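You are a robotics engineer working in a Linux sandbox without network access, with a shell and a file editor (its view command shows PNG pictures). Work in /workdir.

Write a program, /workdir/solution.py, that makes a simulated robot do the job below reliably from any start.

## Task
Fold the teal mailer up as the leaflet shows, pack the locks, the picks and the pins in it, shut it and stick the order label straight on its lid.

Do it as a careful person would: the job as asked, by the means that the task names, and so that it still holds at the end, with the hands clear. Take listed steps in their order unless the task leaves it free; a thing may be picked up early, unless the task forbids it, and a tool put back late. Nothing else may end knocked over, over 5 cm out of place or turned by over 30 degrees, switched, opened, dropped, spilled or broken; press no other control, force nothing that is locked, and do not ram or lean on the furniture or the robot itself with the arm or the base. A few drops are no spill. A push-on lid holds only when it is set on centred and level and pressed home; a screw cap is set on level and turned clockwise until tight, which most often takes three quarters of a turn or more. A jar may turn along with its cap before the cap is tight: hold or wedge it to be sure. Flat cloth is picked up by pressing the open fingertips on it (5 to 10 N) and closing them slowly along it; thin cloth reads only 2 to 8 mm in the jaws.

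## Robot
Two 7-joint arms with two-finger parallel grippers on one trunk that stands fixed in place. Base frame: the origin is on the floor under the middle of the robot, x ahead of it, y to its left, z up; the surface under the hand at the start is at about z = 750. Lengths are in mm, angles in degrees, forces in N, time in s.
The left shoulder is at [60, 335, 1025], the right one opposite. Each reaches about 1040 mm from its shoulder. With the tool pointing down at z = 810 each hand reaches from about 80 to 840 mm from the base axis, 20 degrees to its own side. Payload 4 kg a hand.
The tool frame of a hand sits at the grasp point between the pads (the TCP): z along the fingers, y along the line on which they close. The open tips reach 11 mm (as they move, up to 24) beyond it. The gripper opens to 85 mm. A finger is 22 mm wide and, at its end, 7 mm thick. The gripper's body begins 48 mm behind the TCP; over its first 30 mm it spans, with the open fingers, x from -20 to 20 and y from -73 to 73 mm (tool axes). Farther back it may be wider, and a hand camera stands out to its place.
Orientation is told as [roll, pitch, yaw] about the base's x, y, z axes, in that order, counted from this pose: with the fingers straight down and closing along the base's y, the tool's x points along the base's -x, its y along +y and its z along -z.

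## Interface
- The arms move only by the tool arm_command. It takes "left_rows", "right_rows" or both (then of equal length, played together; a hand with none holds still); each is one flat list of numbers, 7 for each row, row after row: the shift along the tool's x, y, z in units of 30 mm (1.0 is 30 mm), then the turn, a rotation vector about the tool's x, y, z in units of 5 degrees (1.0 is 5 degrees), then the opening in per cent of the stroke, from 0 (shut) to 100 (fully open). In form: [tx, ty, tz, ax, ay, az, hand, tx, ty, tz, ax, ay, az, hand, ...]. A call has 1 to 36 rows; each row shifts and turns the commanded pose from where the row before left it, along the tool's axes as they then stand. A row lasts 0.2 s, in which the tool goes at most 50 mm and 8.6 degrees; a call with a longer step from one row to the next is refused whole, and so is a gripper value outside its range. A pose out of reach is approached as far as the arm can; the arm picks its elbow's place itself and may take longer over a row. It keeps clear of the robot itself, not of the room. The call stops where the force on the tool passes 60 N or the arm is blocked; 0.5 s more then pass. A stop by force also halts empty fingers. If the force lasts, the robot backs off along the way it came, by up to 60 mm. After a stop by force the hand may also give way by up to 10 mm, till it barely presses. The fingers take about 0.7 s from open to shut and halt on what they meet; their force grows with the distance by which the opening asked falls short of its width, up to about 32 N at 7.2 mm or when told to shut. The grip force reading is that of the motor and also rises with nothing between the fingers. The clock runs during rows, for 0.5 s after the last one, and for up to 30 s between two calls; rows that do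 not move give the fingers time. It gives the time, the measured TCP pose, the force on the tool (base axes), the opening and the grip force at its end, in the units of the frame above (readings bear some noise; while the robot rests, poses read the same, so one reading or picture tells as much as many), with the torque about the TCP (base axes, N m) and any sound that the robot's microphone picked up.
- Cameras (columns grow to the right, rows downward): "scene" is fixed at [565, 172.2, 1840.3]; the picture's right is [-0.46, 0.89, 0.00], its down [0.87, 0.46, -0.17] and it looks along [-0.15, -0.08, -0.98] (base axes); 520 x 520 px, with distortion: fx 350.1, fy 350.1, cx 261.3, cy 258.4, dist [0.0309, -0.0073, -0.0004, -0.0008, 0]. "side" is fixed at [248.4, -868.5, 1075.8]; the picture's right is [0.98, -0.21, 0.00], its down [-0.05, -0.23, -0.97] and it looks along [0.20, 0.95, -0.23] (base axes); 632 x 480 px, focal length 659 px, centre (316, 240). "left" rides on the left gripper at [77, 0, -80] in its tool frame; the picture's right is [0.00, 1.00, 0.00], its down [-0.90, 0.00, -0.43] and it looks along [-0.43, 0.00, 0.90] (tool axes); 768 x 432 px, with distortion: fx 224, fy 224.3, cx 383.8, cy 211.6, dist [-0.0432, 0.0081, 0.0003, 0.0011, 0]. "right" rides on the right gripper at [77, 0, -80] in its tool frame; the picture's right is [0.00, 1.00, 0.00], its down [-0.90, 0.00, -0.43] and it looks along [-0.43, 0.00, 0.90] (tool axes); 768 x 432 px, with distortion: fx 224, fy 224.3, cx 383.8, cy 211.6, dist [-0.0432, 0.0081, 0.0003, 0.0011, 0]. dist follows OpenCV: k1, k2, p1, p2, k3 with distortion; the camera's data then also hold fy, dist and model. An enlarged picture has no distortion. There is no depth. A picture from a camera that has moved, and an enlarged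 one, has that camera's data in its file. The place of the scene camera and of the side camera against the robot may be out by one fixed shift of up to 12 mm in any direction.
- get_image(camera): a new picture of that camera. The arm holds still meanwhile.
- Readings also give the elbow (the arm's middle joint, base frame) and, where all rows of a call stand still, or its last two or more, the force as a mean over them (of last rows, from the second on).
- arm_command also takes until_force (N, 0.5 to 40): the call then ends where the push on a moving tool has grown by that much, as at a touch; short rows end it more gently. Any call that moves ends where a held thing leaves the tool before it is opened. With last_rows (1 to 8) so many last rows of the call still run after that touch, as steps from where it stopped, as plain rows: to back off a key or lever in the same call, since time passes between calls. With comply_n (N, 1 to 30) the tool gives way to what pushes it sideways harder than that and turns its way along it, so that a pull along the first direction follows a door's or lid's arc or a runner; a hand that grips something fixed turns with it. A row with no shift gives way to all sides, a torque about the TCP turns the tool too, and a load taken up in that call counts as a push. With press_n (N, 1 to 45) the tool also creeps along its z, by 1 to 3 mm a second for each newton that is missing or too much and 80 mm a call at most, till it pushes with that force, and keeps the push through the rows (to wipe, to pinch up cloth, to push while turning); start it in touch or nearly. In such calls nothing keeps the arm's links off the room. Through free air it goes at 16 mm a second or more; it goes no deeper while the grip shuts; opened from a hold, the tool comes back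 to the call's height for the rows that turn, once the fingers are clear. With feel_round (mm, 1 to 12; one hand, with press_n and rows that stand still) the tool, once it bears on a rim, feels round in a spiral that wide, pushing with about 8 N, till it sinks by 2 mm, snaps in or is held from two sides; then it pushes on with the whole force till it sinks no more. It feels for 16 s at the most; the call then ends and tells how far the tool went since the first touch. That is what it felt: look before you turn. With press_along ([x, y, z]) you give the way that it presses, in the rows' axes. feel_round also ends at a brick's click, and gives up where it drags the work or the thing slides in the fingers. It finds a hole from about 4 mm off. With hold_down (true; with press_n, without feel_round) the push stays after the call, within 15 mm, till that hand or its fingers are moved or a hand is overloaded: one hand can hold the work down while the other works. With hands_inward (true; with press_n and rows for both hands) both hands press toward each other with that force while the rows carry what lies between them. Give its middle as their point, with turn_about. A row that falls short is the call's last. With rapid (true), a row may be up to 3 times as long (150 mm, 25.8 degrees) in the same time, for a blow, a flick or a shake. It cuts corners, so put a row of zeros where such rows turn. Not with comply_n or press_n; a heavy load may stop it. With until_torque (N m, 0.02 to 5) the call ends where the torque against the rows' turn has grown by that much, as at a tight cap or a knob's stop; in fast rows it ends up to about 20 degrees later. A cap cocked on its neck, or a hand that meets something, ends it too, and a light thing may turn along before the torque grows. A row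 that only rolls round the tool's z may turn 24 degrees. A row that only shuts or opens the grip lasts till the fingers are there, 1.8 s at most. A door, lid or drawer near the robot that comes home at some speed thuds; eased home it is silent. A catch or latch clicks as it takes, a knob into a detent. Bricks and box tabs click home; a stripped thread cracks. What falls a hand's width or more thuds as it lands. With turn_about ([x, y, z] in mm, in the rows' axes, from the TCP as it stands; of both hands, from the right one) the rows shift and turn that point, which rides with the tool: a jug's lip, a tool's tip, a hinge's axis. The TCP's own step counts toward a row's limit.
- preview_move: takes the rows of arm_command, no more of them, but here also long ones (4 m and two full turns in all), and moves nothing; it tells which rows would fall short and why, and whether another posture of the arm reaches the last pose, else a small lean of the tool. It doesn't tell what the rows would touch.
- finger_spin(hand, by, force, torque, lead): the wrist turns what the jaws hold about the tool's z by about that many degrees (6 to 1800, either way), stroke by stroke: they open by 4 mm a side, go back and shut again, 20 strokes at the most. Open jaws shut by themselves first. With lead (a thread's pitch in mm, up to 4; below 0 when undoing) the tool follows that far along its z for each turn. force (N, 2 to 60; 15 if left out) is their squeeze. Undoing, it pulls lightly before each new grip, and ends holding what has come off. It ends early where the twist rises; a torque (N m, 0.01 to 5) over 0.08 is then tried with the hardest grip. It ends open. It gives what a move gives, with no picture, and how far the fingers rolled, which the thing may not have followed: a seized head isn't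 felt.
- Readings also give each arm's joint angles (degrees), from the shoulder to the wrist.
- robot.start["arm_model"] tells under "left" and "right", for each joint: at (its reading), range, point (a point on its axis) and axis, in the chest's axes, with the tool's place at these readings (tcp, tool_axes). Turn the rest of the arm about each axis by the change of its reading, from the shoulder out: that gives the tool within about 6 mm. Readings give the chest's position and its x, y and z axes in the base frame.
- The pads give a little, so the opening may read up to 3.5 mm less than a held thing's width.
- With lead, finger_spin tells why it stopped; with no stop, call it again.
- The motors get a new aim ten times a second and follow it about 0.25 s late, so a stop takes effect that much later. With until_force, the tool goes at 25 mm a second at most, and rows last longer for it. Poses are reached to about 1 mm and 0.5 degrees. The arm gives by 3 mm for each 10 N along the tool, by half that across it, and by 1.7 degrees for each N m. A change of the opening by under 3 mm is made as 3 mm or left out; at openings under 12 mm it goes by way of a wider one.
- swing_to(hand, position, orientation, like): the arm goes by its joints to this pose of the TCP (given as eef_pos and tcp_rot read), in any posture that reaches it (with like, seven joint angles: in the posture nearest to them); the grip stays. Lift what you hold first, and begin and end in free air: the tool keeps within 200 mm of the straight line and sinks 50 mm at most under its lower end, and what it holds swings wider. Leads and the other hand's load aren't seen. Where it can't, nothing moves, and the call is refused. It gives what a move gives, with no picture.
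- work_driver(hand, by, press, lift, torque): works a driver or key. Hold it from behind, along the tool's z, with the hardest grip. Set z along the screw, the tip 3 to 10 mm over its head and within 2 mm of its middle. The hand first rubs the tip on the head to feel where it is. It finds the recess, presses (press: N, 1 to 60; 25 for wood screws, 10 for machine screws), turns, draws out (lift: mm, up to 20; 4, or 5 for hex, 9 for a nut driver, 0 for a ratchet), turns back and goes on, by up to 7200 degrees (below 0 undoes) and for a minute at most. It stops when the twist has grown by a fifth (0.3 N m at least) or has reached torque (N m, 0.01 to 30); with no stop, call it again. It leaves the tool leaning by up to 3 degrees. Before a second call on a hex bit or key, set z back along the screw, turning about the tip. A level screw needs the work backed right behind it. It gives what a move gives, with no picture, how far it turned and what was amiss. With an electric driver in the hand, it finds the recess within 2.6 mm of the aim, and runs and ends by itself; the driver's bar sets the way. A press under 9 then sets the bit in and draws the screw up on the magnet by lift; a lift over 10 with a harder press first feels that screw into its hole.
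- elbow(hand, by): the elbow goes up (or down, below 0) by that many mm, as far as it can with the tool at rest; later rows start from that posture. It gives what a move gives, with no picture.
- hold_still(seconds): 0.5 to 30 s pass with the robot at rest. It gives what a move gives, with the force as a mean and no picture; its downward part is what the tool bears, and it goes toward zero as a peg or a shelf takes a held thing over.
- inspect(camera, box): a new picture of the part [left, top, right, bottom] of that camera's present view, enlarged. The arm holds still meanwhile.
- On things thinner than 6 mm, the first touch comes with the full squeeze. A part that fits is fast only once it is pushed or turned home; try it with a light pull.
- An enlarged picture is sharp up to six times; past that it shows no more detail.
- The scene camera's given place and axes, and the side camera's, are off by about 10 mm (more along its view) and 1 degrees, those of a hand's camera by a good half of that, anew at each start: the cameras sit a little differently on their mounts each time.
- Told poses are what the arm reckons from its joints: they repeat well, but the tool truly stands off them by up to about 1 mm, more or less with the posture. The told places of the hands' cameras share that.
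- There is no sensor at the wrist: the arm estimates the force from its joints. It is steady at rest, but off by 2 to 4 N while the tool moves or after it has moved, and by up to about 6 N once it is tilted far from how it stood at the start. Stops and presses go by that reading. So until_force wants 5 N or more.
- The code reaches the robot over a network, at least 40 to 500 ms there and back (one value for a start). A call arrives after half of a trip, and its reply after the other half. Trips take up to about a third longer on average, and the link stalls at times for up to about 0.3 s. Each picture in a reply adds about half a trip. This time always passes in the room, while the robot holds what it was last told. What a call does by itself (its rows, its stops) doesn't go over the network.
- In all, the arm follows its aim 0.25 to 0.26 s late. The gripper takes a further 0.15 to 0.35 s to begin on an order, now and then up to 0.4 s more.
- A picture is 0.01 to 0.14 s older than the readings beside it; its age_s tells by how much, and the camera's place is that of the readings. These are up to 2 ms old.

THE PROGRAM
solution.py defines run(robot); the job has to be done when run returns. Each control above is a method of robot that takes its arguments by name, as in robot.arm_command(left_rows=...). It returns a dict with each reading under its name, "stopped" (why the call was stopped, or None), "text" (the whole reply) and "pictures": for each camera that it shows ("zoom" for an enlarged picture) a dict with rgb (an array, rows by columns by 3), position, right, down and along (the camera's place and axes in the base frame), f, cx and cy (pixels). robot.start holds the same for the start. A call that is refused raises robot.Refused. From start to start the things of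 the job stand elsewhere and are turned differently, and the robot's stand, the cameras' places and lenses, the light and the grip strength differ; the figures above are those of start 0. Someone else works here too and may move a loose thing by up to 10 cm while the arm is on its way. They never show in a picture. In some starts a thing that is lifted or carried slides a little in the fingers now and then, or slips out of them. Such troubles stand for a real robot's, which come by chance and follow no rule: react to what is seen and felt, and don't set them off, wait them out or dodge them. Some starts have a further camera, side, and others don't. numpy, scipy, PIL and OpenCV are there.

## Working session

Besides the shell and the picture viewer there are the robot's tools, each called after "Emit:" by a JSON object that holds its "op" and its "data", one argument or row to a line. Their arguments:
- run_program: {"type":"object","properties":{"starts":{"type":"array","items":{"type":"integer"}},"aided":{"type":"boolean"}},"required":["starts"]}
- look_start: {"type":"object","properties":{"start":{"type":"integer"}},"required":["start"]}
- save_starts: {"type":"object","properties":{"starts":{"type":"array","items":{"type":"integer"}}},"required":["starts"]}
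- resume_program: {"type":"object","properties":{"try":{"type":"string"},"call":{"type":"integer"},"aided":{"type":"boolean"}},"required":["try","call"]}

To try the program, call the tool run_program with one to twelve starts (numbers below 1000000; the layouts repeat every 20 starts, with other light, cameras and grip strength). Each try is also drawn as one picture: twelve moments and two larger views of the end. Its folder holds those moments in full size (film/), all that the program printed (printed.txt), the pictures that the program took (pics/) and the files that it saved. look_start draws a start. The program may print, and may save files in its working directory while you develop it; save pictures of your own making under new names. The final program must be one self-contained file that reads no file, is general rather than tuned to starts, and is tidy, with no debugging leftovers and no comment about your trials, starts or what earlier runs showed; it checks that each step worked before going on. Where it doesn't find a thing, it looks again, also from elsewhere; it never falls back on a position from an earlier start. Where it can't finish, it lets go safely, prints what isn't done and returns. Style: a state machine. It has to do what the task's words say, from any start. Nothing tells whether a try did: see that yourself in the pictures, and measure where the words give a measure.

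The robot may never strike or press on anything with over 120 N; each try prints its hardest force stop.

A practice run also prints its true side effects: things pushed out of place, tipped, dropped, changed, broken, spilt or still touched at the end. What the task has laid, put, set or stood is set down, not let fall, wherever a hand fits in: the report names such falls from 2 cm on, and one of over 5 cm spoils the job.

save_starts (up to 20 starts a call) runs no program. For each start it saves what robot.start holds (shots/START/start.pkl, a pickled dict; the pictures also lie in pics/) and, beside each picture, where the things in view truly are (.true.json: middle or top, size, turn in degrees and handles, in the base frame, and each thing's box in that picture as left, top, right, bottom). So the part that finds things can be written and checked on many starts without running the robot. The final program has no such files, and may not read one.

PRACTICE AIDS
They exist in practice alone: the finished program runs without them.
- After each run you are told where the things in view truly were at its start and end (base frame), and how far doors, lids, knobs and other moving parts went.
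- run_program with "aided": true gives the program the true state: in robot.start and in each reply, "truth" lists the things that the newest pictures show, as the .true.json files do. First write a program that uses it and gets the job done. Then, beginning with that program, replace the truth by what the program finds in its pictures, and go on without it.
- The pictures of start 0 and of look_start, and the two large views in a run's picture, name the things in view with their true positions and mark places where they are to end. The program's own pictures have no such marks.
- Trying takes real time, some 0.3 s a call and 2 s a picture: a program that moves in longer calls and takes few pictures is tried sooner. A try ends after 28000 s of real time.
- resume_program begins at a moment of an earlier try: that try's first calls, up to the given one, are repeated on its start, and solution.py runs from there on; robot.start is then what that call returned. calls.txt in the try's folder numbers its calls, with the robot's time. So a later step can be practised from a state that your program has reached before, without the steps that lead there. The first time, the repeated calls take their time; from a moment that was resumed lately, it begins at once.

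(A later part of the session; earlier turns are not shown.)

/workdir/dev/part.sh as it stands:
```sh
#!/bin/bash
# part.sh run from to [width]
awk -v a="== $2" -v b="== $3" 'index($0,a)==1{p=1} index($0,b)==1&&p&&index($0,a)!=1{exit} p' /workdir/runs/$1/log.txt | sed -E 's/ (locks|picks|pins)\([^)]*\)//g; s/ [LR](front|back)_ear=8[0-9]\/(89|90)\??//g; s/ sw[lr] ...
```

```bash
cd /workdir; grep -n "== make room" runs/071_start17/log.txt | head -1; awk '$1>=38 && $1<=212' runs/071_start17/joints.txt | awk '{k=$2} k!=p||$3=="elb"{print} {p=k}' | sed 's/, /,/g' | cut -c1-100
```

```text
191:== make room #194 t=535 try 0 real=1336
38 sound arm [40,44,-3,127,-127,33,-8] [56,29,0,140,-3,11,129]
39 lift_edge arm [41,44,-2,127,-128,33,-7] [53,29,-1,139,-2,12,130]
43 fold_front arm [30,43,-6,125,-114,30,-15] [56,28,0,141,-2,12,128]
49 observe arm [-1,12,-20,139,-62,33,126] [10,15,42,138,-44,62,156]
52 hold_floor arm [-1,12,-20,139,-62,33,126] [72,38,49,128,-66,40,-61]
53 hold_floor elb [-1,12,-20,139,-62,33,126] [52,31,20,128,-49,25,-78]
55 crease_lid arm [50,52,30,82,-28,54,-34] [50,33,17,129,-52,22,-75]
56 sound arm [50,53,29,82,-29,52,-33] [50,33,17,129,-52,22,-75]
57 lift_edge arm [50,52,29,83,-28,51,-34] [50,33,18,128,-52,23,-76]
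61 crease_lid arm [39,32,14,112,-45,35,-11] [50,33,18,128,-52,23,-76]
63 observe arm [0,12,-19,140,-62,33,127] [50,33,18,128,-52,23,-76]
65 grip_lid arm [-8,41,-17,116,-64,38,140] [50,33,18,128,-52,23,-76]
69 fold_back arm [4,43,-15,108,-54,52,105] [50,33,18,128,-52,23,-76]
70 let_go arm [4,43,-15,108,-54,52,105] [59,11,36,127,-24,43,-95]
71 fold_back arm [4,45,-16,112,-57,49,108] [59,11,36,127,-24,43,-95]
74 keep_lid arm [4,61,-11,84,-47,78,82] [59,11,36,127,-24,43,-95]
75 observe arm [4,61,-11,84,-47,78,82] [3,13,33,139,-44,60,154]
77 fold_ear arm [4,61,-11,84,-47,78,82] [-4,36,29,118,-52,71,161]
82 observe arm [4,60,-11,84,-47,78,82] [-22,12,3,138,-41,54,147]
84 fold_ear arm [4,61,-11,84,-47,78,82] [4,6,13,143,-28,46,-58]
89 observe arm [5,60,-10,84,-48,77,82] [-18,12,9,138,-41,55,148]
91 pinch arm [5,60,-10,84,-48,77,82] [33,6,4,139,-22,31,-98]
94 let_go arm [-2,60,-8,85,-44,82,87] [26,26,-9,143,-48,9,-75]
95 observe arm [0,10,-21,142,-64,32,128] [26,26,-9,143,-48,9,-75]
97 fold_ear arm [-12,30,-15,129,-62,38,143] [26,26,-9,143,-48,9,-75]
102 observe arm [21,9,4,143,-67,37,132] [26,26,-9,143,-48,9,-75]
104 fold_ear arm [54,4,7,144,-40,22,-102] [26,26,-9,143,-48,9,-75]
109 observe arm [37,9,23,144,-69,40,134] [25,26,-9,143,-48,9,-75]
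111 raise_side arm [63,30,27,135,-33,22,81] [25,26,-9,143,-48,9,-75]
112 sound arm [60,32,24,135,-37,19,85] [25,26,-9,143,-48,9,-75]
113 lift_edge arm [62,32,25,134,-36,20,83] [25,26,-10,143,-48,8,-75]
117 raise_side arm [77,30,35,125,-29,34,68] [23,27,-11,143,-48,8,-74]
120 raise_side elb [70,23,30,125,-19,37,-27] [24,27,-10,143,-48,8,-74]
125 observe arm [2,11,-18,142,-66,33,130] [24,27,-10,143,-48,8,-74]
127 grip_lid arm [-1,55,-7,84,-43,81,89] [25,27,-10,143,-48,8,-74]
131 keep_lid arm [5,52,-12,97,-49,66,92] [23,27,-12,143,-49,8,-74]
132 let_go arm [5,52,-12,97,-50,66,92] [40,6,12,139,-23,32,-97]
133 observe arm [5,52,-12,97,-49,66,92] [4,12,36,141,-42,59,155]
135 raise_side arm [5,52,-12,97,-49,66,92] [20,25,16,144,-22,16,108]
136 sound arm [5,52,-12,97,-49,66,92] [15,29,12,143,-24,13,111]
137 lift_edge arm [5,52,-12,97,-49,66,92] [18,29,13,143,-24,14,109]
141 raise_side arm [5,52,-12,97,-49,66,92] [44,20,26,142,-22,21,93]
148 observe arm [5,52,-12,97,-49,66,92] [16,14,52,142,-44,62,160]
150 iron_side arm [5,52,-12,97,-50,66,92] [23,34,60,142,-61,59,88]
151 iron_side elb [5,52,-12,97,-50,66,92] [-1,25,25,142,-54,42,74]
156 roll_side arm [5,52,-12,97,-49,66,92] [0,18,32,137,-43,55,67]
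159 lock_side arm [5,52,-12,97,-50,66,92] [63,31,38,137,-48,25,17]
165 let_go arm [-2,59,-8,88,-44,80,88] [78,20,56,132,-27,39,-2]
166 observe arm [-2,11,-23,142,-66,32,128] [16,13,50,142,-44,62,158]
169 pinch arm [-2,11,-23,143,-66,32,128] [73,19,48,132,-23,38,-7]
172 observe arm [-2,10,-23,143,-66,32,129] [61,27,35,137,-38,25,7]
174 iron_side arm [-4,27,-32,142,-66,10,41] [61,27,35,137,-38,25,7]
179 roll_side arm [-33,25,-59,141,-26,15,3] [61,27,35,137,-38,25,7]
180 roll_side elb [-13,16,-32,142,-54,24,32] [61,27,35,137,-38,25,7]
183 lock_side arm [19,51,-57,114,-122,-50,70] [61,27,35,137,-38,25,7]
189 let_go arm [14,45,-66,110,-132,-60,78] [74,18,50,133,-24,37,-6]
190 observe elb [42,28,-19,110,-167,-44,111] [74,19,49,133,-24,37,-6]
192 observe elb [-41,46,-93,142,-119,-24,175] [15,12,49,142,-44,61,158]
195 pinch arm [-41,46,-93,142,-119,-24,175] [71,18,45,132,-21,37,-9]
198 make_room arm [-41,46,-93,142,-119,-24,175] [59,34,35,120,-34,36,2]
200 observe elb [-41,47,-93,142,-119,-24,175] [64,27,42,117,-26,45,-6]
203 free_hands arm [-43,63,-102,137,-114,-43,175] [66,18,45,115,-20,52,-1]
205 observe elb [-43,63,-102,137,-114,-43,175] [66,18,45,115,-20,52,-1]
208 free_hands arm [-40,64,-103,136,-112,-46,172] [65,18,44,116,-20,52,2]
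210 observe elb [-41,61,-100,136,-114,-42,175] [65,18,44,116,-20,52,2]
```

```bash
cd /workdir; dev/part.sh 071_start13 "roll the right" "xx" 150 | grep -v "observe [lr]\|free_hands" | head -66
```

```text
== roll the right side #145 t=368 try 0 real=921
#146 iron_side r[189 -11 53] | 
#147 iron_side r[95 -11 67] | Rfront_ear=89 Rinner=34 Router=85
#148 iron_side r[78 -12 55] F(-1 0 31) | Rinner=42 Router=89 Rtop=94
#149 iron_side wait | Rtop=98
#150 iron_side r[149 -11 119] | Rinner=31 Router=50 Rtop=54
#151 roll_side r[194 -11 110] | 
#152 roll_side r[185 -11 58] | Rfront_ear=85
#153 roll_side r[81 -11 13] op17.1/5N | Rfront_ear=89 Rinner=93 Router=89 Rtop=77 front=87
#154 lock_side r[85 -11 13] op9.6/4N | Rinner=106 Rtop=74
#155 lock_side r[85 -13 3] F(2 -2 14) op9.6/4N | Rinner=98 Rtop=82 !heard: click
#156 lock_side r[84 -11 3] | 
#157 lock_side r[84 -12 63] | box(0,-1,4;0) tilt3
#158 lock_side r[84 -14 57] F(-3 -6 37) | Rinner=84 Rtop=95 box(0,-1,1;0)
#159 lock_side r[85 -12 88] | box(0,-1,4;0) tilt3
#160 let_go l[-146 113 86] q[-2, 86, -9, 19, -41, 117, 64] | box(1,1,2;1) lid=-26
  SEEN mailer 0.78 0.9s err(-0.8,-0.6;0.4) Ltop=19/1 Linner=12/30 Rinner=93/84
== roll the left side #164 t=414 try 0 real=1040
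#165 pinch r[84 -11 86] | 
#166 pinch r[84 -11 26] | 
#167 pinch r[84 -11 24] F(1 -0 8) op9.6 | back=88
  SEEN mailer 0.76 0.5s err(-1.5,-2.5;-0.8) Ltop=20/1 Linner=13/30 Rinner=93/86
#170 iron_side l[-189 -12 54] | 
#171 iron_side l[-95 -13 68] | Lfront_ear=89 Linner=35 Louter=86
#172 iron_side l[-77 -14 52] F(1 2 20) | Linner=83 Louter=82 Ltop=47
#173 iron_side wait | Linner=87
#174 iron_side l[-149 -12 120] | Linner=46 Ltop=26
#176 roll_side l[-195 -12 110] | 
#177 roll_side l[-184 -12 60] | Louter=48
#178 roll_side l[-82 -12 15] | Lback_ear=90 Linner=118 Louter=90 Ltop=54 box(1,-2,2;-1)
#179 lock_side l[-85 -12 15] op9.9/9N | Linner=122
#180 lock_side l[-85 -12 6] F(-3 2 14) op9.3/9N | Ltop=60
#181 lock_side l[-83 -12 7] | Linner=111 Ltop=50
#182 lock_side l[-84 -12 66] | Lback_ear=87 Lfront_ear=84 Linner=82 Louter=40 Ltop=35 box(-1,-4,2;-1)
#183 lock_side l[-85 -14 57] F(-2 -2 30) | Linner=90 Louter=35
#184 lock_side l[-84 -12 91] | Linner=68 Ltop=31
#185 let_go r[82 -14 86] | 
  SEEN mailer 0.68 1.0s err(-0.9,-0.7;-0.1) Louter=35/39 Ltop=91/31 Linner=90/68 Rinner=92/86
SETBACK the left wall did not lock
  SEEN mailer 0.73 1.2s err(-0.6,-1.3;-0.1) Lwing=-6/-0 Louter=33/39 Ltop=49/31 Linner=53/68 Rwing=-6/-1
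== roll the left side #195 t=482 try 1 real=1198
#196 pinch r[85 -11 85] | 
#197 pinch r[85 -13 88] | 
#198 pinch r[85 -12 29] | 
#199 pinch r[85 -12 28] F(-2 -1 10) op9.6 | Rinner=87
  SEEN mailer 0.70 0.6s err(-2.4,-3.3;-0.1) Louter=33/39? Ltop=51/31? Linner=54/68
#202 iron_side l[-189 -12 54] | 
#203 iron_side l[-94 -11 69] | Louter=54
#204 iron_side l[-78 -14 57] F(-3 -2 30) | Lback_ear=94 Lfront_ear=90 Linner=93 Ltop=28
#205 iron_side wait | Lback_ear=103 Lfront_ear=99 Louter=57
#206 iron_side l[-149 -13 120] | Linner=68 Ltop=31
#208 roll_side l[-195 -12 111] | 
#210 roll_side l[-184 -12 60] | Louter=51
#211 roll_side l[-81 -11 16] op15.9/2N | Lback_ear=90 Lfront_ear=90 Linner=120 Louter=90 Ltop=50 box(1,-4,1;0)
#212 lock_side l[-85 -12 15] op10.8/11N | Linner=123 Ltop=54
#213 lock_side l[-85 -13 3] F(-3 1 12) op9.3/8N | Linner=119 Ltop=60
#214 lock_side l[-83 -12 5] | Linner=110 Ltop=49 box(-1,-4,2;0)
#215 lock_side l[-84 -12 67] | Lback_ear=87 Lfront_ear=86 Linner=78 Louter=52 Ltop=34
#216 lock_side l[-84 -14 57] F(-3 -3 31) | Linner=88
#217 lock_side l[-84 -11 91] | Linner=71
#218 let_go r[83 -17 89] | 
  SEEN mailer 0.63 1.0s err(-1.0,-1.5;0.6) Ltop=91/32 Linner=90/71 Rtop=97/93
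SETBACK the left wall did not lock
  SEEN mailer 0.73 1.2s err(-0.7,-1.6;0.7) Rtop=97/93
== roll the left side #227 t=554 try 2 real=1377
#228 pinch r[85 -13 88] | 
```

```bash
cd /workdir; awk '/== pack the pins/{p=1} p' runs/071_start18/log.txt | grep -v "elbow\|observe [lr]" | sed -E 's/ [LR](front|back)_ear=8[0-9]\/(89|90)\??//g; s/ sw[lr]=-?[0-9]+//g' | cut -c1-175 | head -48
```

```text
== pack the pins #228 t=536 try 0 real=1267
#229 spot l[-338 20 229] | 
  SEEN pins 0.82 0.1s [ 0.3  0.9 -0.3] -0.4
#231 take l[-300 67 79] | 
#233 take l[-310 -12 79] | 
  SEEN pins 0.81 0.1s [-0.6  0.2 -1.8] -0.1
#235 take l[-306 18 19] | 
#236 take l[-306 18 16] op31.5/6N | 
#237 pack l[-160 0 49] | pins(-183,4,8;-76,t0) !stopped in row 13 (left hand): the held thing left the tool; the commanded pose is now the measured one
SETBACK stopped in row 13 (left hand): the held thing left the tool; the commanded pose is now the measured one
#239 free_hands l[-160 -1 119] | 
#240 free_hands r[165 -45 151] | 
  SEEN mailer 0.72 1.2s err(1.4,-1.4;-1.0) Linner=92/85 Rwing=6/1 Router=85/90 Rtop=52/92 Rinner=100/87
== pack the pins #243 t=564 try 1 real=1305
#244 spot l[-339 19 230] | 
  SEEN pins 0.44 0.1s [-1.8 -2.2 -9.1] -0.5
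#246 spot l[-149 -18 259] | 
  SEEN pins 0.87 0.1s [ 0.4  0.2 -9. ] -0.8
#248 take l[-135 15 80] | 
#251 take l[-212 -6 81] | 
  SEEN pins 0.83 0.1s [ 1.5  0.8 -1.3] -0.4
#253 take l[-182 1 12] | 
#254 take l[-182 1 9] op31.5/5N | 
#255 pack l[-160 0 51] op31.5/6N | pins(-160,1,50;-90,t0)
#256 pack l[-5 4 90] op31.5/6N | pins(-4,5,89;-90,t0)
#257 pack l[-5 3 14] op31.5/5N | pins(-5,4,13;-90,t0)
#258 pack l[-5 3 100] | 
#259 pack l[-3 25 125] | 
  SEEN pins 0.91 0.1s [ 0.8  0.8 -0.6] -0.6
== crease the tuck #260 t=596 try 0 real=1351
  SEEN mailer 0.71 1.1s err(1.4,-1.1;-1.0) Linner=92/85 Rwing=7/1 Router=85/90 Rtop=53/92 Rinner=100/87
#264 take_lid l[-141 113 168] | 
#265 take_lid l[-68 52 111] op3.2 | lid=-1
#266 crease_tuck r[25 83 189] | 
#267 crease_tuck r[26 24 133] | Lwing=25 box(-17,-15,1;-23) lid=7 locks(-63,6,11;-111,t0) picks(17,-31,11;-112,t0) pins(-22,-9,11;-112,t0) tuck_flap=9
#269 crease_tuck r[130 23 227] | Lwing=4 box(3,-3,2;-3) lid=-2 locks(-49,-3,11;-91,t0) picks(41,-17,11;-94,t0) pins(-5,-6,11;-94,t0) tuck_flap=0
  SEEN mailer 0.75 0.5s err(2.3,0.7;-0.9) Linner=92/85 Rtop=52/92? Rinner=100/87?
SETBACK the tuck flap stands at -0 degrees
#273 free_hands r[164 -36 150] | 
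#274 let_go l[-126 50 167] | Lwing=8 lid=-9
  SEEN mailer 0.75 1.1s err(1.6,-0.3;-1.0) front=95/89? Linner=90/85 Rtop=54/92 Rinner=104/87
== crease the tuck #278 t=634 try 1 real=1458
  SEEN mailer 0.71 1.1s err(1.3,0.3;-1.2) Linner=90/85 Router=85/90 Rtop=55/92 Rinner=104/87
#282 take_lid l[-141 70 183] | 
#283 take_lid l[-67 52 111] op3.2 | Lwing=2 lid=-1
#284 crease_tuck r[25 83 189] | 
#285 crease_tuck r[25 23 133] | Lwing=27 box(-19,-17,2;-23) lid=6 locks(-68,2,11;-110,t0) picks(11,-44,11;-114,t0) pins(-28,-17,11;-112,t0) tuck_flap=10
#287 crease_tuck r[130 22 227] | Lwing=4 box(2,-3,2;-3) lid=-2 locks(-52,-8,11;-90,t0) picks(42,-17,11;-89,t0) pins(-5,-13,11;-92,t0) tuck_flap=0
```

```bash
cd /workdir; dev/part.sh 071_start2 "shut the lid" "fetch" 175 | grep -v "observe [lr]\|free_hands\|hold_wall\|let_go"; awk '/== pack the locks/{p=1} /== pack the picks/{p=0} p' runs/071_start2/log.txt | cut -c1-120 | grep -v elbow| head -20
```

```text
== shut the lid #295 t=783 try 0 real=1849
#299 shut_lid r[11 54 122] | Rwing=104
#301 shut_lid r[10 -43 96] | lid=48
#302 shut_lid r[10 -30 66] F(-1 -3 5) | lid=76 tuck_flap=110
#303 shut_lid r[10 -41 60] op57.7/1N | lid=83 tuck_flap=96
#304 shut_lid r[12 -42 52] op57.7/1N | lid=91 tuck_flap=89
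#305 shut_lid r[11 -42 137] op57.7/0N | lid=46 tuck_flap=81
  SEEN mailer 0.70 1.1s err(1.4,-0.5;-0.5) Linner=90/86 Rwing=92/103 Rinner=92/87
SETBACK the lid flap stands at 50 degrees
  SEEN mailer 0.67 1.2s err(1.5,-1.0;-0.3) Linner=91/86 Rwing=92/103 Rinner=91/87
== shut the lid #315 t=836 try 1 real=1985
#318 shut_lid r[11 -33 106] | 
#319 shut_lid r[11 -43 96] | lid=50
#320 shut_lid r[11 -29 66] | lid=77 tuck_flap=105
#321 shut_lid r[11 -41 59] | lid=84 tuck_flap=95
#322 shut_lid r[13 -42 51] op57.7/0N | lid=92 tuck_flap=88
#323 shut_lid r[12 -41 136] | lid=70 tuck_flap=103
  SEEN mailer 0.67 1.2s err(1.2,-0.9;-0.6) Linner=91/86 Rwing=91/103 Rinner=91/87
SETBACK the lid flap stands at 69 degrees
  SEEN mailer 0.60 1.2s err(1.1,-1.1;-0.6) Linner=91/86 Rwing=91/103 Rinner=91/87
== shut the lid #333 t=887 try 2 real=2080
#336 shut_lid r[11 -39 101] | 
#337 shut_lid r[10 -42 96] | 
#338 shut_lid r[11 -30 65] | lid=87 tuck_flap=93
#339 shut_lid r[11 -41 60] op57.7/0N | 
#340 shut_lid r[12 -42 53] op58.0/1N | lid=90 tuck_flap=90
#341 shut_lid r[11 -41 137] op57.7/0N | 
  SEEN mailer 0.67 1.1s err(1.0,-0.9;-0.6) lid=86/90? Linner=91/86 Rwing=90/103 Rinner=91/87
== pack the locks #207 t=569 try 0 real=1420
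#208 spot l[-339 -38 229] | 
  SEEN locks 0.87 0.1s [ 0.9 -2.2 -0.1] 0.5
#210 take l[-445 -47 80] | 
#212 take l[-365 -53 80] | 
  SEEN locks 0.92 0.1s [ 1.1 -1.6 -0.4] 0.1
#214 take l[-393 -51 24] F(3 -2 12) op55.7/4N | locks(-374,-75,17;82,t0)
#215 take l[-390 -51 24] F(10 -3 22) op35.1/7N | 
#216 pack l[-160 0 50] swl=27 | 
#218 pack l[-48 3 90] | 
SETBACK the locks slipped out of the fingers
#220 free_hands l[-27 3 156] | 
#221 free_hands r[168 -32 150] | 
#222 observe l[-163 -47 149] r[166 -33 150] | 
  SEEN mailer 0.56 1.2s err(0.9,-0.2;0.5) Lfront_ear=85/89 Lback_ear=83/89? Linner=91/86 Rback_ear=85/89? Rtop=97/92 Rin
== pack the locks #224 t=607 try 1 real=1470
#225 spot l[-338 -39 230] | 
  SEEN locks 0.84 0.1s [ 1.5 -2.1 -0. ] -0.3
#227 take l[-429 -69 79] | 
#229 take l[-349 -79 79] | 
```

```bash
cd /workdir && ls && wc -l src/*.py && cat src/a_base.py src/b_arms.py
```

```text
__pycache__
dev
pics
runs
shots
solution.py
src
start0
  106 src/a_base.py
  212 src/b_arms.py
  322 src/c_sight.py
  171 src/d_job.py
  281 src/e_fold.py
   74 src/f_pack.py
  112 src/g_shut.py
   72 src/h_label.py
   84 src/z_run.py
 1434 total
"""Fold the teal mailer, pack it, shut it and label it with a two-armed robot.

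The job is a state machine (class Job). Things are found by fitting their outlines to
the hand cameras' pictures (class Sight); the arms are driven by fingertip goals (class Arms).

Most goals are given in the mailer's own frame: the origin lies on the bench under the
middle of its floor, u runs to the right, v toward the lid and w up. Lengths are in mm,
angles in degrees, forces in N. `side` is +1 for the right and -1 for the left.
"""
import math
import re
from collections import Counter, namedtuple
from functools import partial

import cv2
import numpy as np
from scipy.optimize import least_squares
from scipy.spatial.transform import Rotation

U, V, W = np.eye(3)
BENCH_Z = 750.0
LEFT, RIGHT = -1, 1
HAND = {LEFT: "left", RIGHT: "right"}


class Setback(Exception):
    """A step did not go as it should; `redo` names an earlier state to go back to."""

    def __init__(self, what, redo=None):
        super().__init__(what)
        self.redo = redo


# ---------------------------------------------------------------- geometry

def sin(degrees):
    return math.sin(math.radians(degrees))


def cos(degrees):
    return math.cos(math.radians(degrees))


def bearing(vector):
    return math.degrees(math.atan2(vector[1], vector[0]))


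def wrap(degrees, period=360.0):
    return (degrees + period / 2) % period - period / 2


def vec(*parts):
    return np.array(parts, float)


def unit(vector):
    return np.asarray(vector, float) / np.linalg.norm(vector)


def spin(rotvec):
    return cv2.Rodrigues(np.array(rotvec, float))[0]


def turn(axis, degrees):
    return spin(unit(axis) * math.radians(degrees))


def rotvec(matrix):
    return Rotation.from_matrix(matrix).as_rotvec()


def ramp(at, *keys):
    """Piecewise linear function through the (argument, value) keys."""
    return float(np.interp(at, *zip(*keys)))


def leaning(to_u, to_v, camera):
    """Tool axes of a hand that leans by so many degrees toward +u and +v, its camera toward `camera`."""
    lean = math.hypot(to_u, to_v)
    z = -W * cos(lean) - (unit([to_u, to_v, 0]) * sin(lean) if lean else 0)
    x = unit(camera - z * (z @ camera))
    return np.column_stack([x, np.cross(z, x), z])


class Frame:
    """An upright frame on the bench; yaw is the bearing of its u axis."""

    def __init__(self, x, y, z, yaw):
        self.origin, self.yaw, self.axes = vec(x, y, z), yaw, turn(W, yaw)

    def to_base(self, points):
        return self.origin + np.asarray(points, float) @ self.axes.T

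    def to_local(self, points):
        return (np.asarray(points, float) - self.origin) @ self.axes

    def moved(self, shift, by=0.0):
        return Frame(*self.to_base(shift), self.yaw + by)

    def aim_to_base(self, aim):
        return Aim(self.to_base(aim.tip), self.axes @ aim.axes, aim.gap, self.axes @ aim.push)

    def aim_to_local(self, aim):
        return Aim(self.to_local(aim.tip), self.axes.T @ aim.axes, aim.gap, self.axes.T @ aim.push)


# ---------------------------------------------------------------- arms

# A goal for the middle of the fingertips: place, tool axes, gap of the jaws, force to exert.
Aim = namedtuple("Aim", "tip axes gap push", defaults=(0.0, np.zeros(3)))
# A commanded pose of the TCP in the base frame.
Pose = namedtuple("Pose", "tcp axes gap")

BASE = Frame(0, 0, 0, 0)
STROKE = 85.0
FINGERS_DOWN = np.diag([-1.0, 1.0, -1.0])
SHOULDER = {LEFT: vec(60, 335, 1025), RIGHT: vec(60, -335, 1025)}
UPPER_ARM, FOREARM, WRIST_TO_TCP = 421.0, 314.0, 310.0
WRIST_SPAN = (255.0, 725.0)
MAX_ROWS, MAX_SHIFT, MAX_TURN = 36, 45.0, 8.0


def finger_reach(gap):
    """How far the fingertips stand beyond the TCP; they advance on an arc as they shut."""
    return math.sqrt(57.5 ** 2 - (gap / 2 - 5.5) ** 2) - 33.0


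def half_breadth(axes, direction):
    """How far the shut fingertips reach from their middle in that direction."""
    return 11 * abs(direction @ axes[:, 0]) + 7 * abs(direction @ axes[:, 1])


def aims_with(axes, gap=0.0):
    """A function that makes an aim from u, v, w and, if given, the three parts of a force."""
    return lambda u, v, w, *force: Aim(vec(u, v, w), axes, gap, vec(*force or (0, 0, 0)))


def regapped(aim, gap):
    """The aim that leaves the hand where it is and only changes the gap."""
    return aim._replace(tip=aim.tip + aim.axes[:, 2] * (finger_reach(gap) - finger_reach(aim.gap)), gap=gap)


def shifted(aim, shift):
    return aim._replace(tip=aim.tip + shift)


def drawn_back(aim, by):
    return shifted(aim, -by * aim.axes[:, 2])


def pushing(aim, force):
    return aim._replace(push=np.asarray(force, float))


def highest_elbow(shoulder, wrist):
    span, out = np.clip(np.linalg.norm(wrist - shoulder), 150, 730), unit(wrist - shoulder)
    foot = (UPPER_ARM ** 2 - FOREARM ** 2 + span ** 2) / (2 * span)
    return shoulder + out * foot + unit(W - out * out[2]) * math.sqrt(max(UPPER_ARM ** 2 - foot ** 2, 1))


class Arms:
    """Turns fingertip goals into rows for arm_command and keeps track of the commanded poses."""

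    def __init__(self, robot):
        self.robot, self.reply = robot, robot.start
        self.loads = {}  # for a hand that carries something, the aim at which it took it
        self.poses = {side: self.measured(side) for side in HAND}

    def reading(self, side, name):
        return self.reply[f"{HAND[side]}_{name}"]

    def measured(self, side):
        axes = Rotation.from_euler("xyz", self.reading(side, "tcp_rot"), degrees=True).as_matrix() @ FINGERS_DOWN
        return Pose(vec(*self.reading(side, "eef_pos")), axes, min(max(self.reading(side, "opening"), 0.0), STROKE))

    def now(self, side):
        """The aim at which the hand really stands, whatever it pushes on."""
        pose = self.measured(side)
        return Aim(pose.tcp + pose.axes[:, 2] * finger_reach(pose.gap), pose.axes, pose.gap)

    @staticmethod
    def pose(side, aim):
        """The pose to command: the aim, plus what the arm will give under the aim's push."""
        along = aim.axes[:, 2]
        tcp = aim.tip - along * finger_reach(aim.gap)
        shoulder, wrist = SHOULDER[side], tcp - WRIST_TO_TCP * along
        elbow = highest_elbow(shoulder, wrist)
        across = unit(np.cross(elbow - shoulder, wrist - elbow))
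        joints = ((shoulder, W, 1030), (shoulder, across, 1030), (shoulder, unit(elbow - shoulder), 1030),
                  (elbow, across, 1030), (wrist, unit(wrist - elbow), 700),
                  (wrist, unit(np.cross(wrist - elbow, along) + 1e-6 * across), 700))
        give, twist = 0.15 * (aim.push + along * (along @ aim.push)), np.zeros(3)
        for place, axis, stiffness in joints:
            bend = axis * (axis @ np.cross(aim.tip - place, aim.push)) / (1000 * stiffness)
            give, twist = give + np.cross(bend, tcp - place), twist + bend
        return Pose(tcp + give, spin(twist) @ aim.axes, aim.gap)

    @staticmethod
    def within_reach(side, pose):
        """Leans the hand about its fingertips where the wrist would come too near the shoulder, or too far from it."""
        reach, axes = finger_reach(pose.gap), pose.axes
        tip = pose.tcp + reach * axes[:, 2]
        for _ in range(12):
            span = np.linalg.norm(tip - (WRIST_TO_TCP + reach) * axes[:, 2] - SHOULDER[side])
            excess = span - np.clip(span, *WRIST_SPAN)
            if abs(excess) < 0.5:
                break
            axes = turn(V, -np.clip(excess / 6, -2, 2)) @ axes
        return Pose(tip - reach * axes[:, 2], axes, pose.gap)

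    @staticmethod
    def lean_and_bearing(side, pose):
        """Splits the axes into a lean and the camera's bearing, counted so that the wrist does not wind up."""
        along = pose.axes[:, 2]
        axis = np.cross(-W, along)
        angle = math.atan2(np.linalg.norm(axis), -along[2])
        lean = unit(axis) * angle if angle > 1e-6 else np.zeros(3)
        outward = bearing(pose.tcp - SHOULDER[side])
        return lean, outward + wrap(bearing(spin(-lean) @ pose.axes[:, 0]) - outward)

    def flight(self, side, end, z):
        """Poses that raise the fingertips to z, cross over to the end and only then sink to it."""
        def raised(pose):
            return pose._replace(tcp=pose.tcp + W * max(0, z - pose.tcp[2] - pose.axes[2, 2] * finger_reach(pose.gap)))
        first, last = raised(self.poses[side]), raised(end)
        (lean0, bearing0), (lean1, bearing1) = self.lean_and_bearing(side, first), self.lean_and_bearing(side, last)
        angle = math.degrees(np.linalg.norm(lean1 - lean0)) + abs(bearing1 - bearing0)
        count = max(3, math.ceil(np.linalg.norm(last.tcp - first.tcp) / MAX_SHIFT), math.ceil(angle / MAX_TURN))
        crossing = [Pose(first.tcp + (last.tcp - first.tcp) * t, spin(lean0 + (lean1 - lean0) * t)
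                         @ turn(W, bearing0 + (bearing1 - bearing0) * t + 180) @ FINGERS_DOWN, end.gap)
                    for t in np.arange(1, count + 1) / count]
        return [first, *crossing, end]

    @staticmethod
    def row_count(start, end, step):
        angle = math.degrees(np.linalg.norm(rotvec(start.axes.T @ end.axes)))
        return max(1, math.ceil(np.linalg.norm(end.tcp - start.tcp) / step - 1e-6), math.ceil(angle / MAX_TURN - 1e-6))

    @staticmethod
    def line(start, end, count):
        by = rotvec(start.axes.T @ end.axes)
        return [Pose(start.tcp + (end.tcp - start.tcp) * t, start.axes @ spin(by * t), end.gap)
                for t in np.arange(1, count + 1) / count]

    @staticmethod
    def rows(start, path):
        rows = []
        for pose in path:
            rows += [*(start.axes.T @ (pose.tcp - start.tcp) / 30), *(np.degrees(rotvec(start.axes.T @ pose.axes)) / 5),
                     min(max(100 * pose.gap / STROKE, 0), 100)]
            start = pose
        return [round(float(number), 7) for number in rows]

    def play(self, routes, step=MAX_SHIFT):
        """Takes each hand along straight lines through its poses, in step with the other."""
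        paths, now = {side: [] for side in routes}, self.poses
        for index in range(max(map(len, routes.values()))):
            goals = {side: self.within_reach(side, route[min(index, len(route) - 1)]) for side, route in routes.items()}
            count = max(self.row_count(now[side], goal, step) for side, goal in goals.items())
            for side, goal in goals.items():
                paths[side] += self.line(now[side], goal, count)
            now = goals
        for first in range(0, max(map(len, paths.values())), MAX_ROWS):
            self.command({side: path[first:first + MAX_ROWS] for side, path in paths.items()})

    def command(self, paths):
        """One call of arm_command; raises Setback if it is cut short, unless only a flap slid out of the jaws."""
        self.reply = self.robot.arm_command(**{HAND[side] + "_rows": self.rows(self.poses[side], path)
                                               for side, path in paths.items()})
        trouble = self.reply["stopped"] or ("out of reach" in self.reply["text"] and "a pose is out of reach")
        if not trouble:
            self.poses.update({side: path[-1] for side, path in paths.items()})
            return
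        paths = {side: paths.get(side, [pose]) for side, pose in self.poses.items()}
        self.poses = {side: self.measured(side)._replace(gap=pose.gap) for side, pose in self.poses.items()}
        slid_out = re.search(r"row (\d+).*left the tool", trouble)
        if self.loads or not slid_out:
            raise Setback(trouble)
        self.play({side: path[min(int(slid_out[1]), len(path) - 1):] for side, path in paths.items()})

    def move(self, frame, routes, step=MAX_SHIFT):
        """Takes each hand through its aims, by at most `step` in a row."""
        self.play({side: [self.pose(side, frame.aim_to_base(aim)) for aim in route] for side, route in routes.items()}, step)

    def fly(self, frame, aims, height):
        """Takes each hand through free air, with its fingertips at least so high over the bench, to its aim."""
        ends = {side: self.pose(side, frame.aim_to_base(aim)) for side, aim in aims.items()}
        self.raise_elbows(aims)
        self.play({side: self.flight(side, end, BENCH_Z + height) for side, end in ends.items()})
        self.raise_elbows(aims)
        for side, end in ends.items():
            if np.linalg.norm(self.measured(side).tcp - self.poses[side].tcp) > 3:
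                self.poses[side] = self.measured(side)
                self.play({side: [end]})

    def raise_elbows(self, sides):
        """Left to themselves the elbows drift sideways, toward the other arm or the room's wall."""
        for side in sides:
            pose = self.poses[side]
            highest = highest_elbow(SHOULDER[side], pose.tcp - WRIST_TO_TCP * pose.axes[:, 2])
            sag = highest[2] - self.reading(side, "elbow")[2]
            if sag > 20:
                self.reply = self.robot.elbow(hand=HAND[side], by=float(sag))

    def unwind(self, height):
        """Lifts both hands and rolls the last joints to the middle of their range."""
        routes = {}
        for side, start in self.poses.items():
            model = self.robot.start["arm_model"][HAND[side]]
            roll = -np.sign(np.dot(model["axis"][6], model["tool_axes"][2])) * self.reading(side, "joint angles")[6]
            top = start.tcp + W * max(0, BENCH_Z + height - start.tcp[2])
            routes[side] = [Pose(top, start.axes @ turn(W, roll * share), STROKE) for share in (0, 0.5, 1)]
        self.play(routes)

    def wait(self, seconds):
        self.reply = self.robot.hold_still(seconds=seconds)
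```

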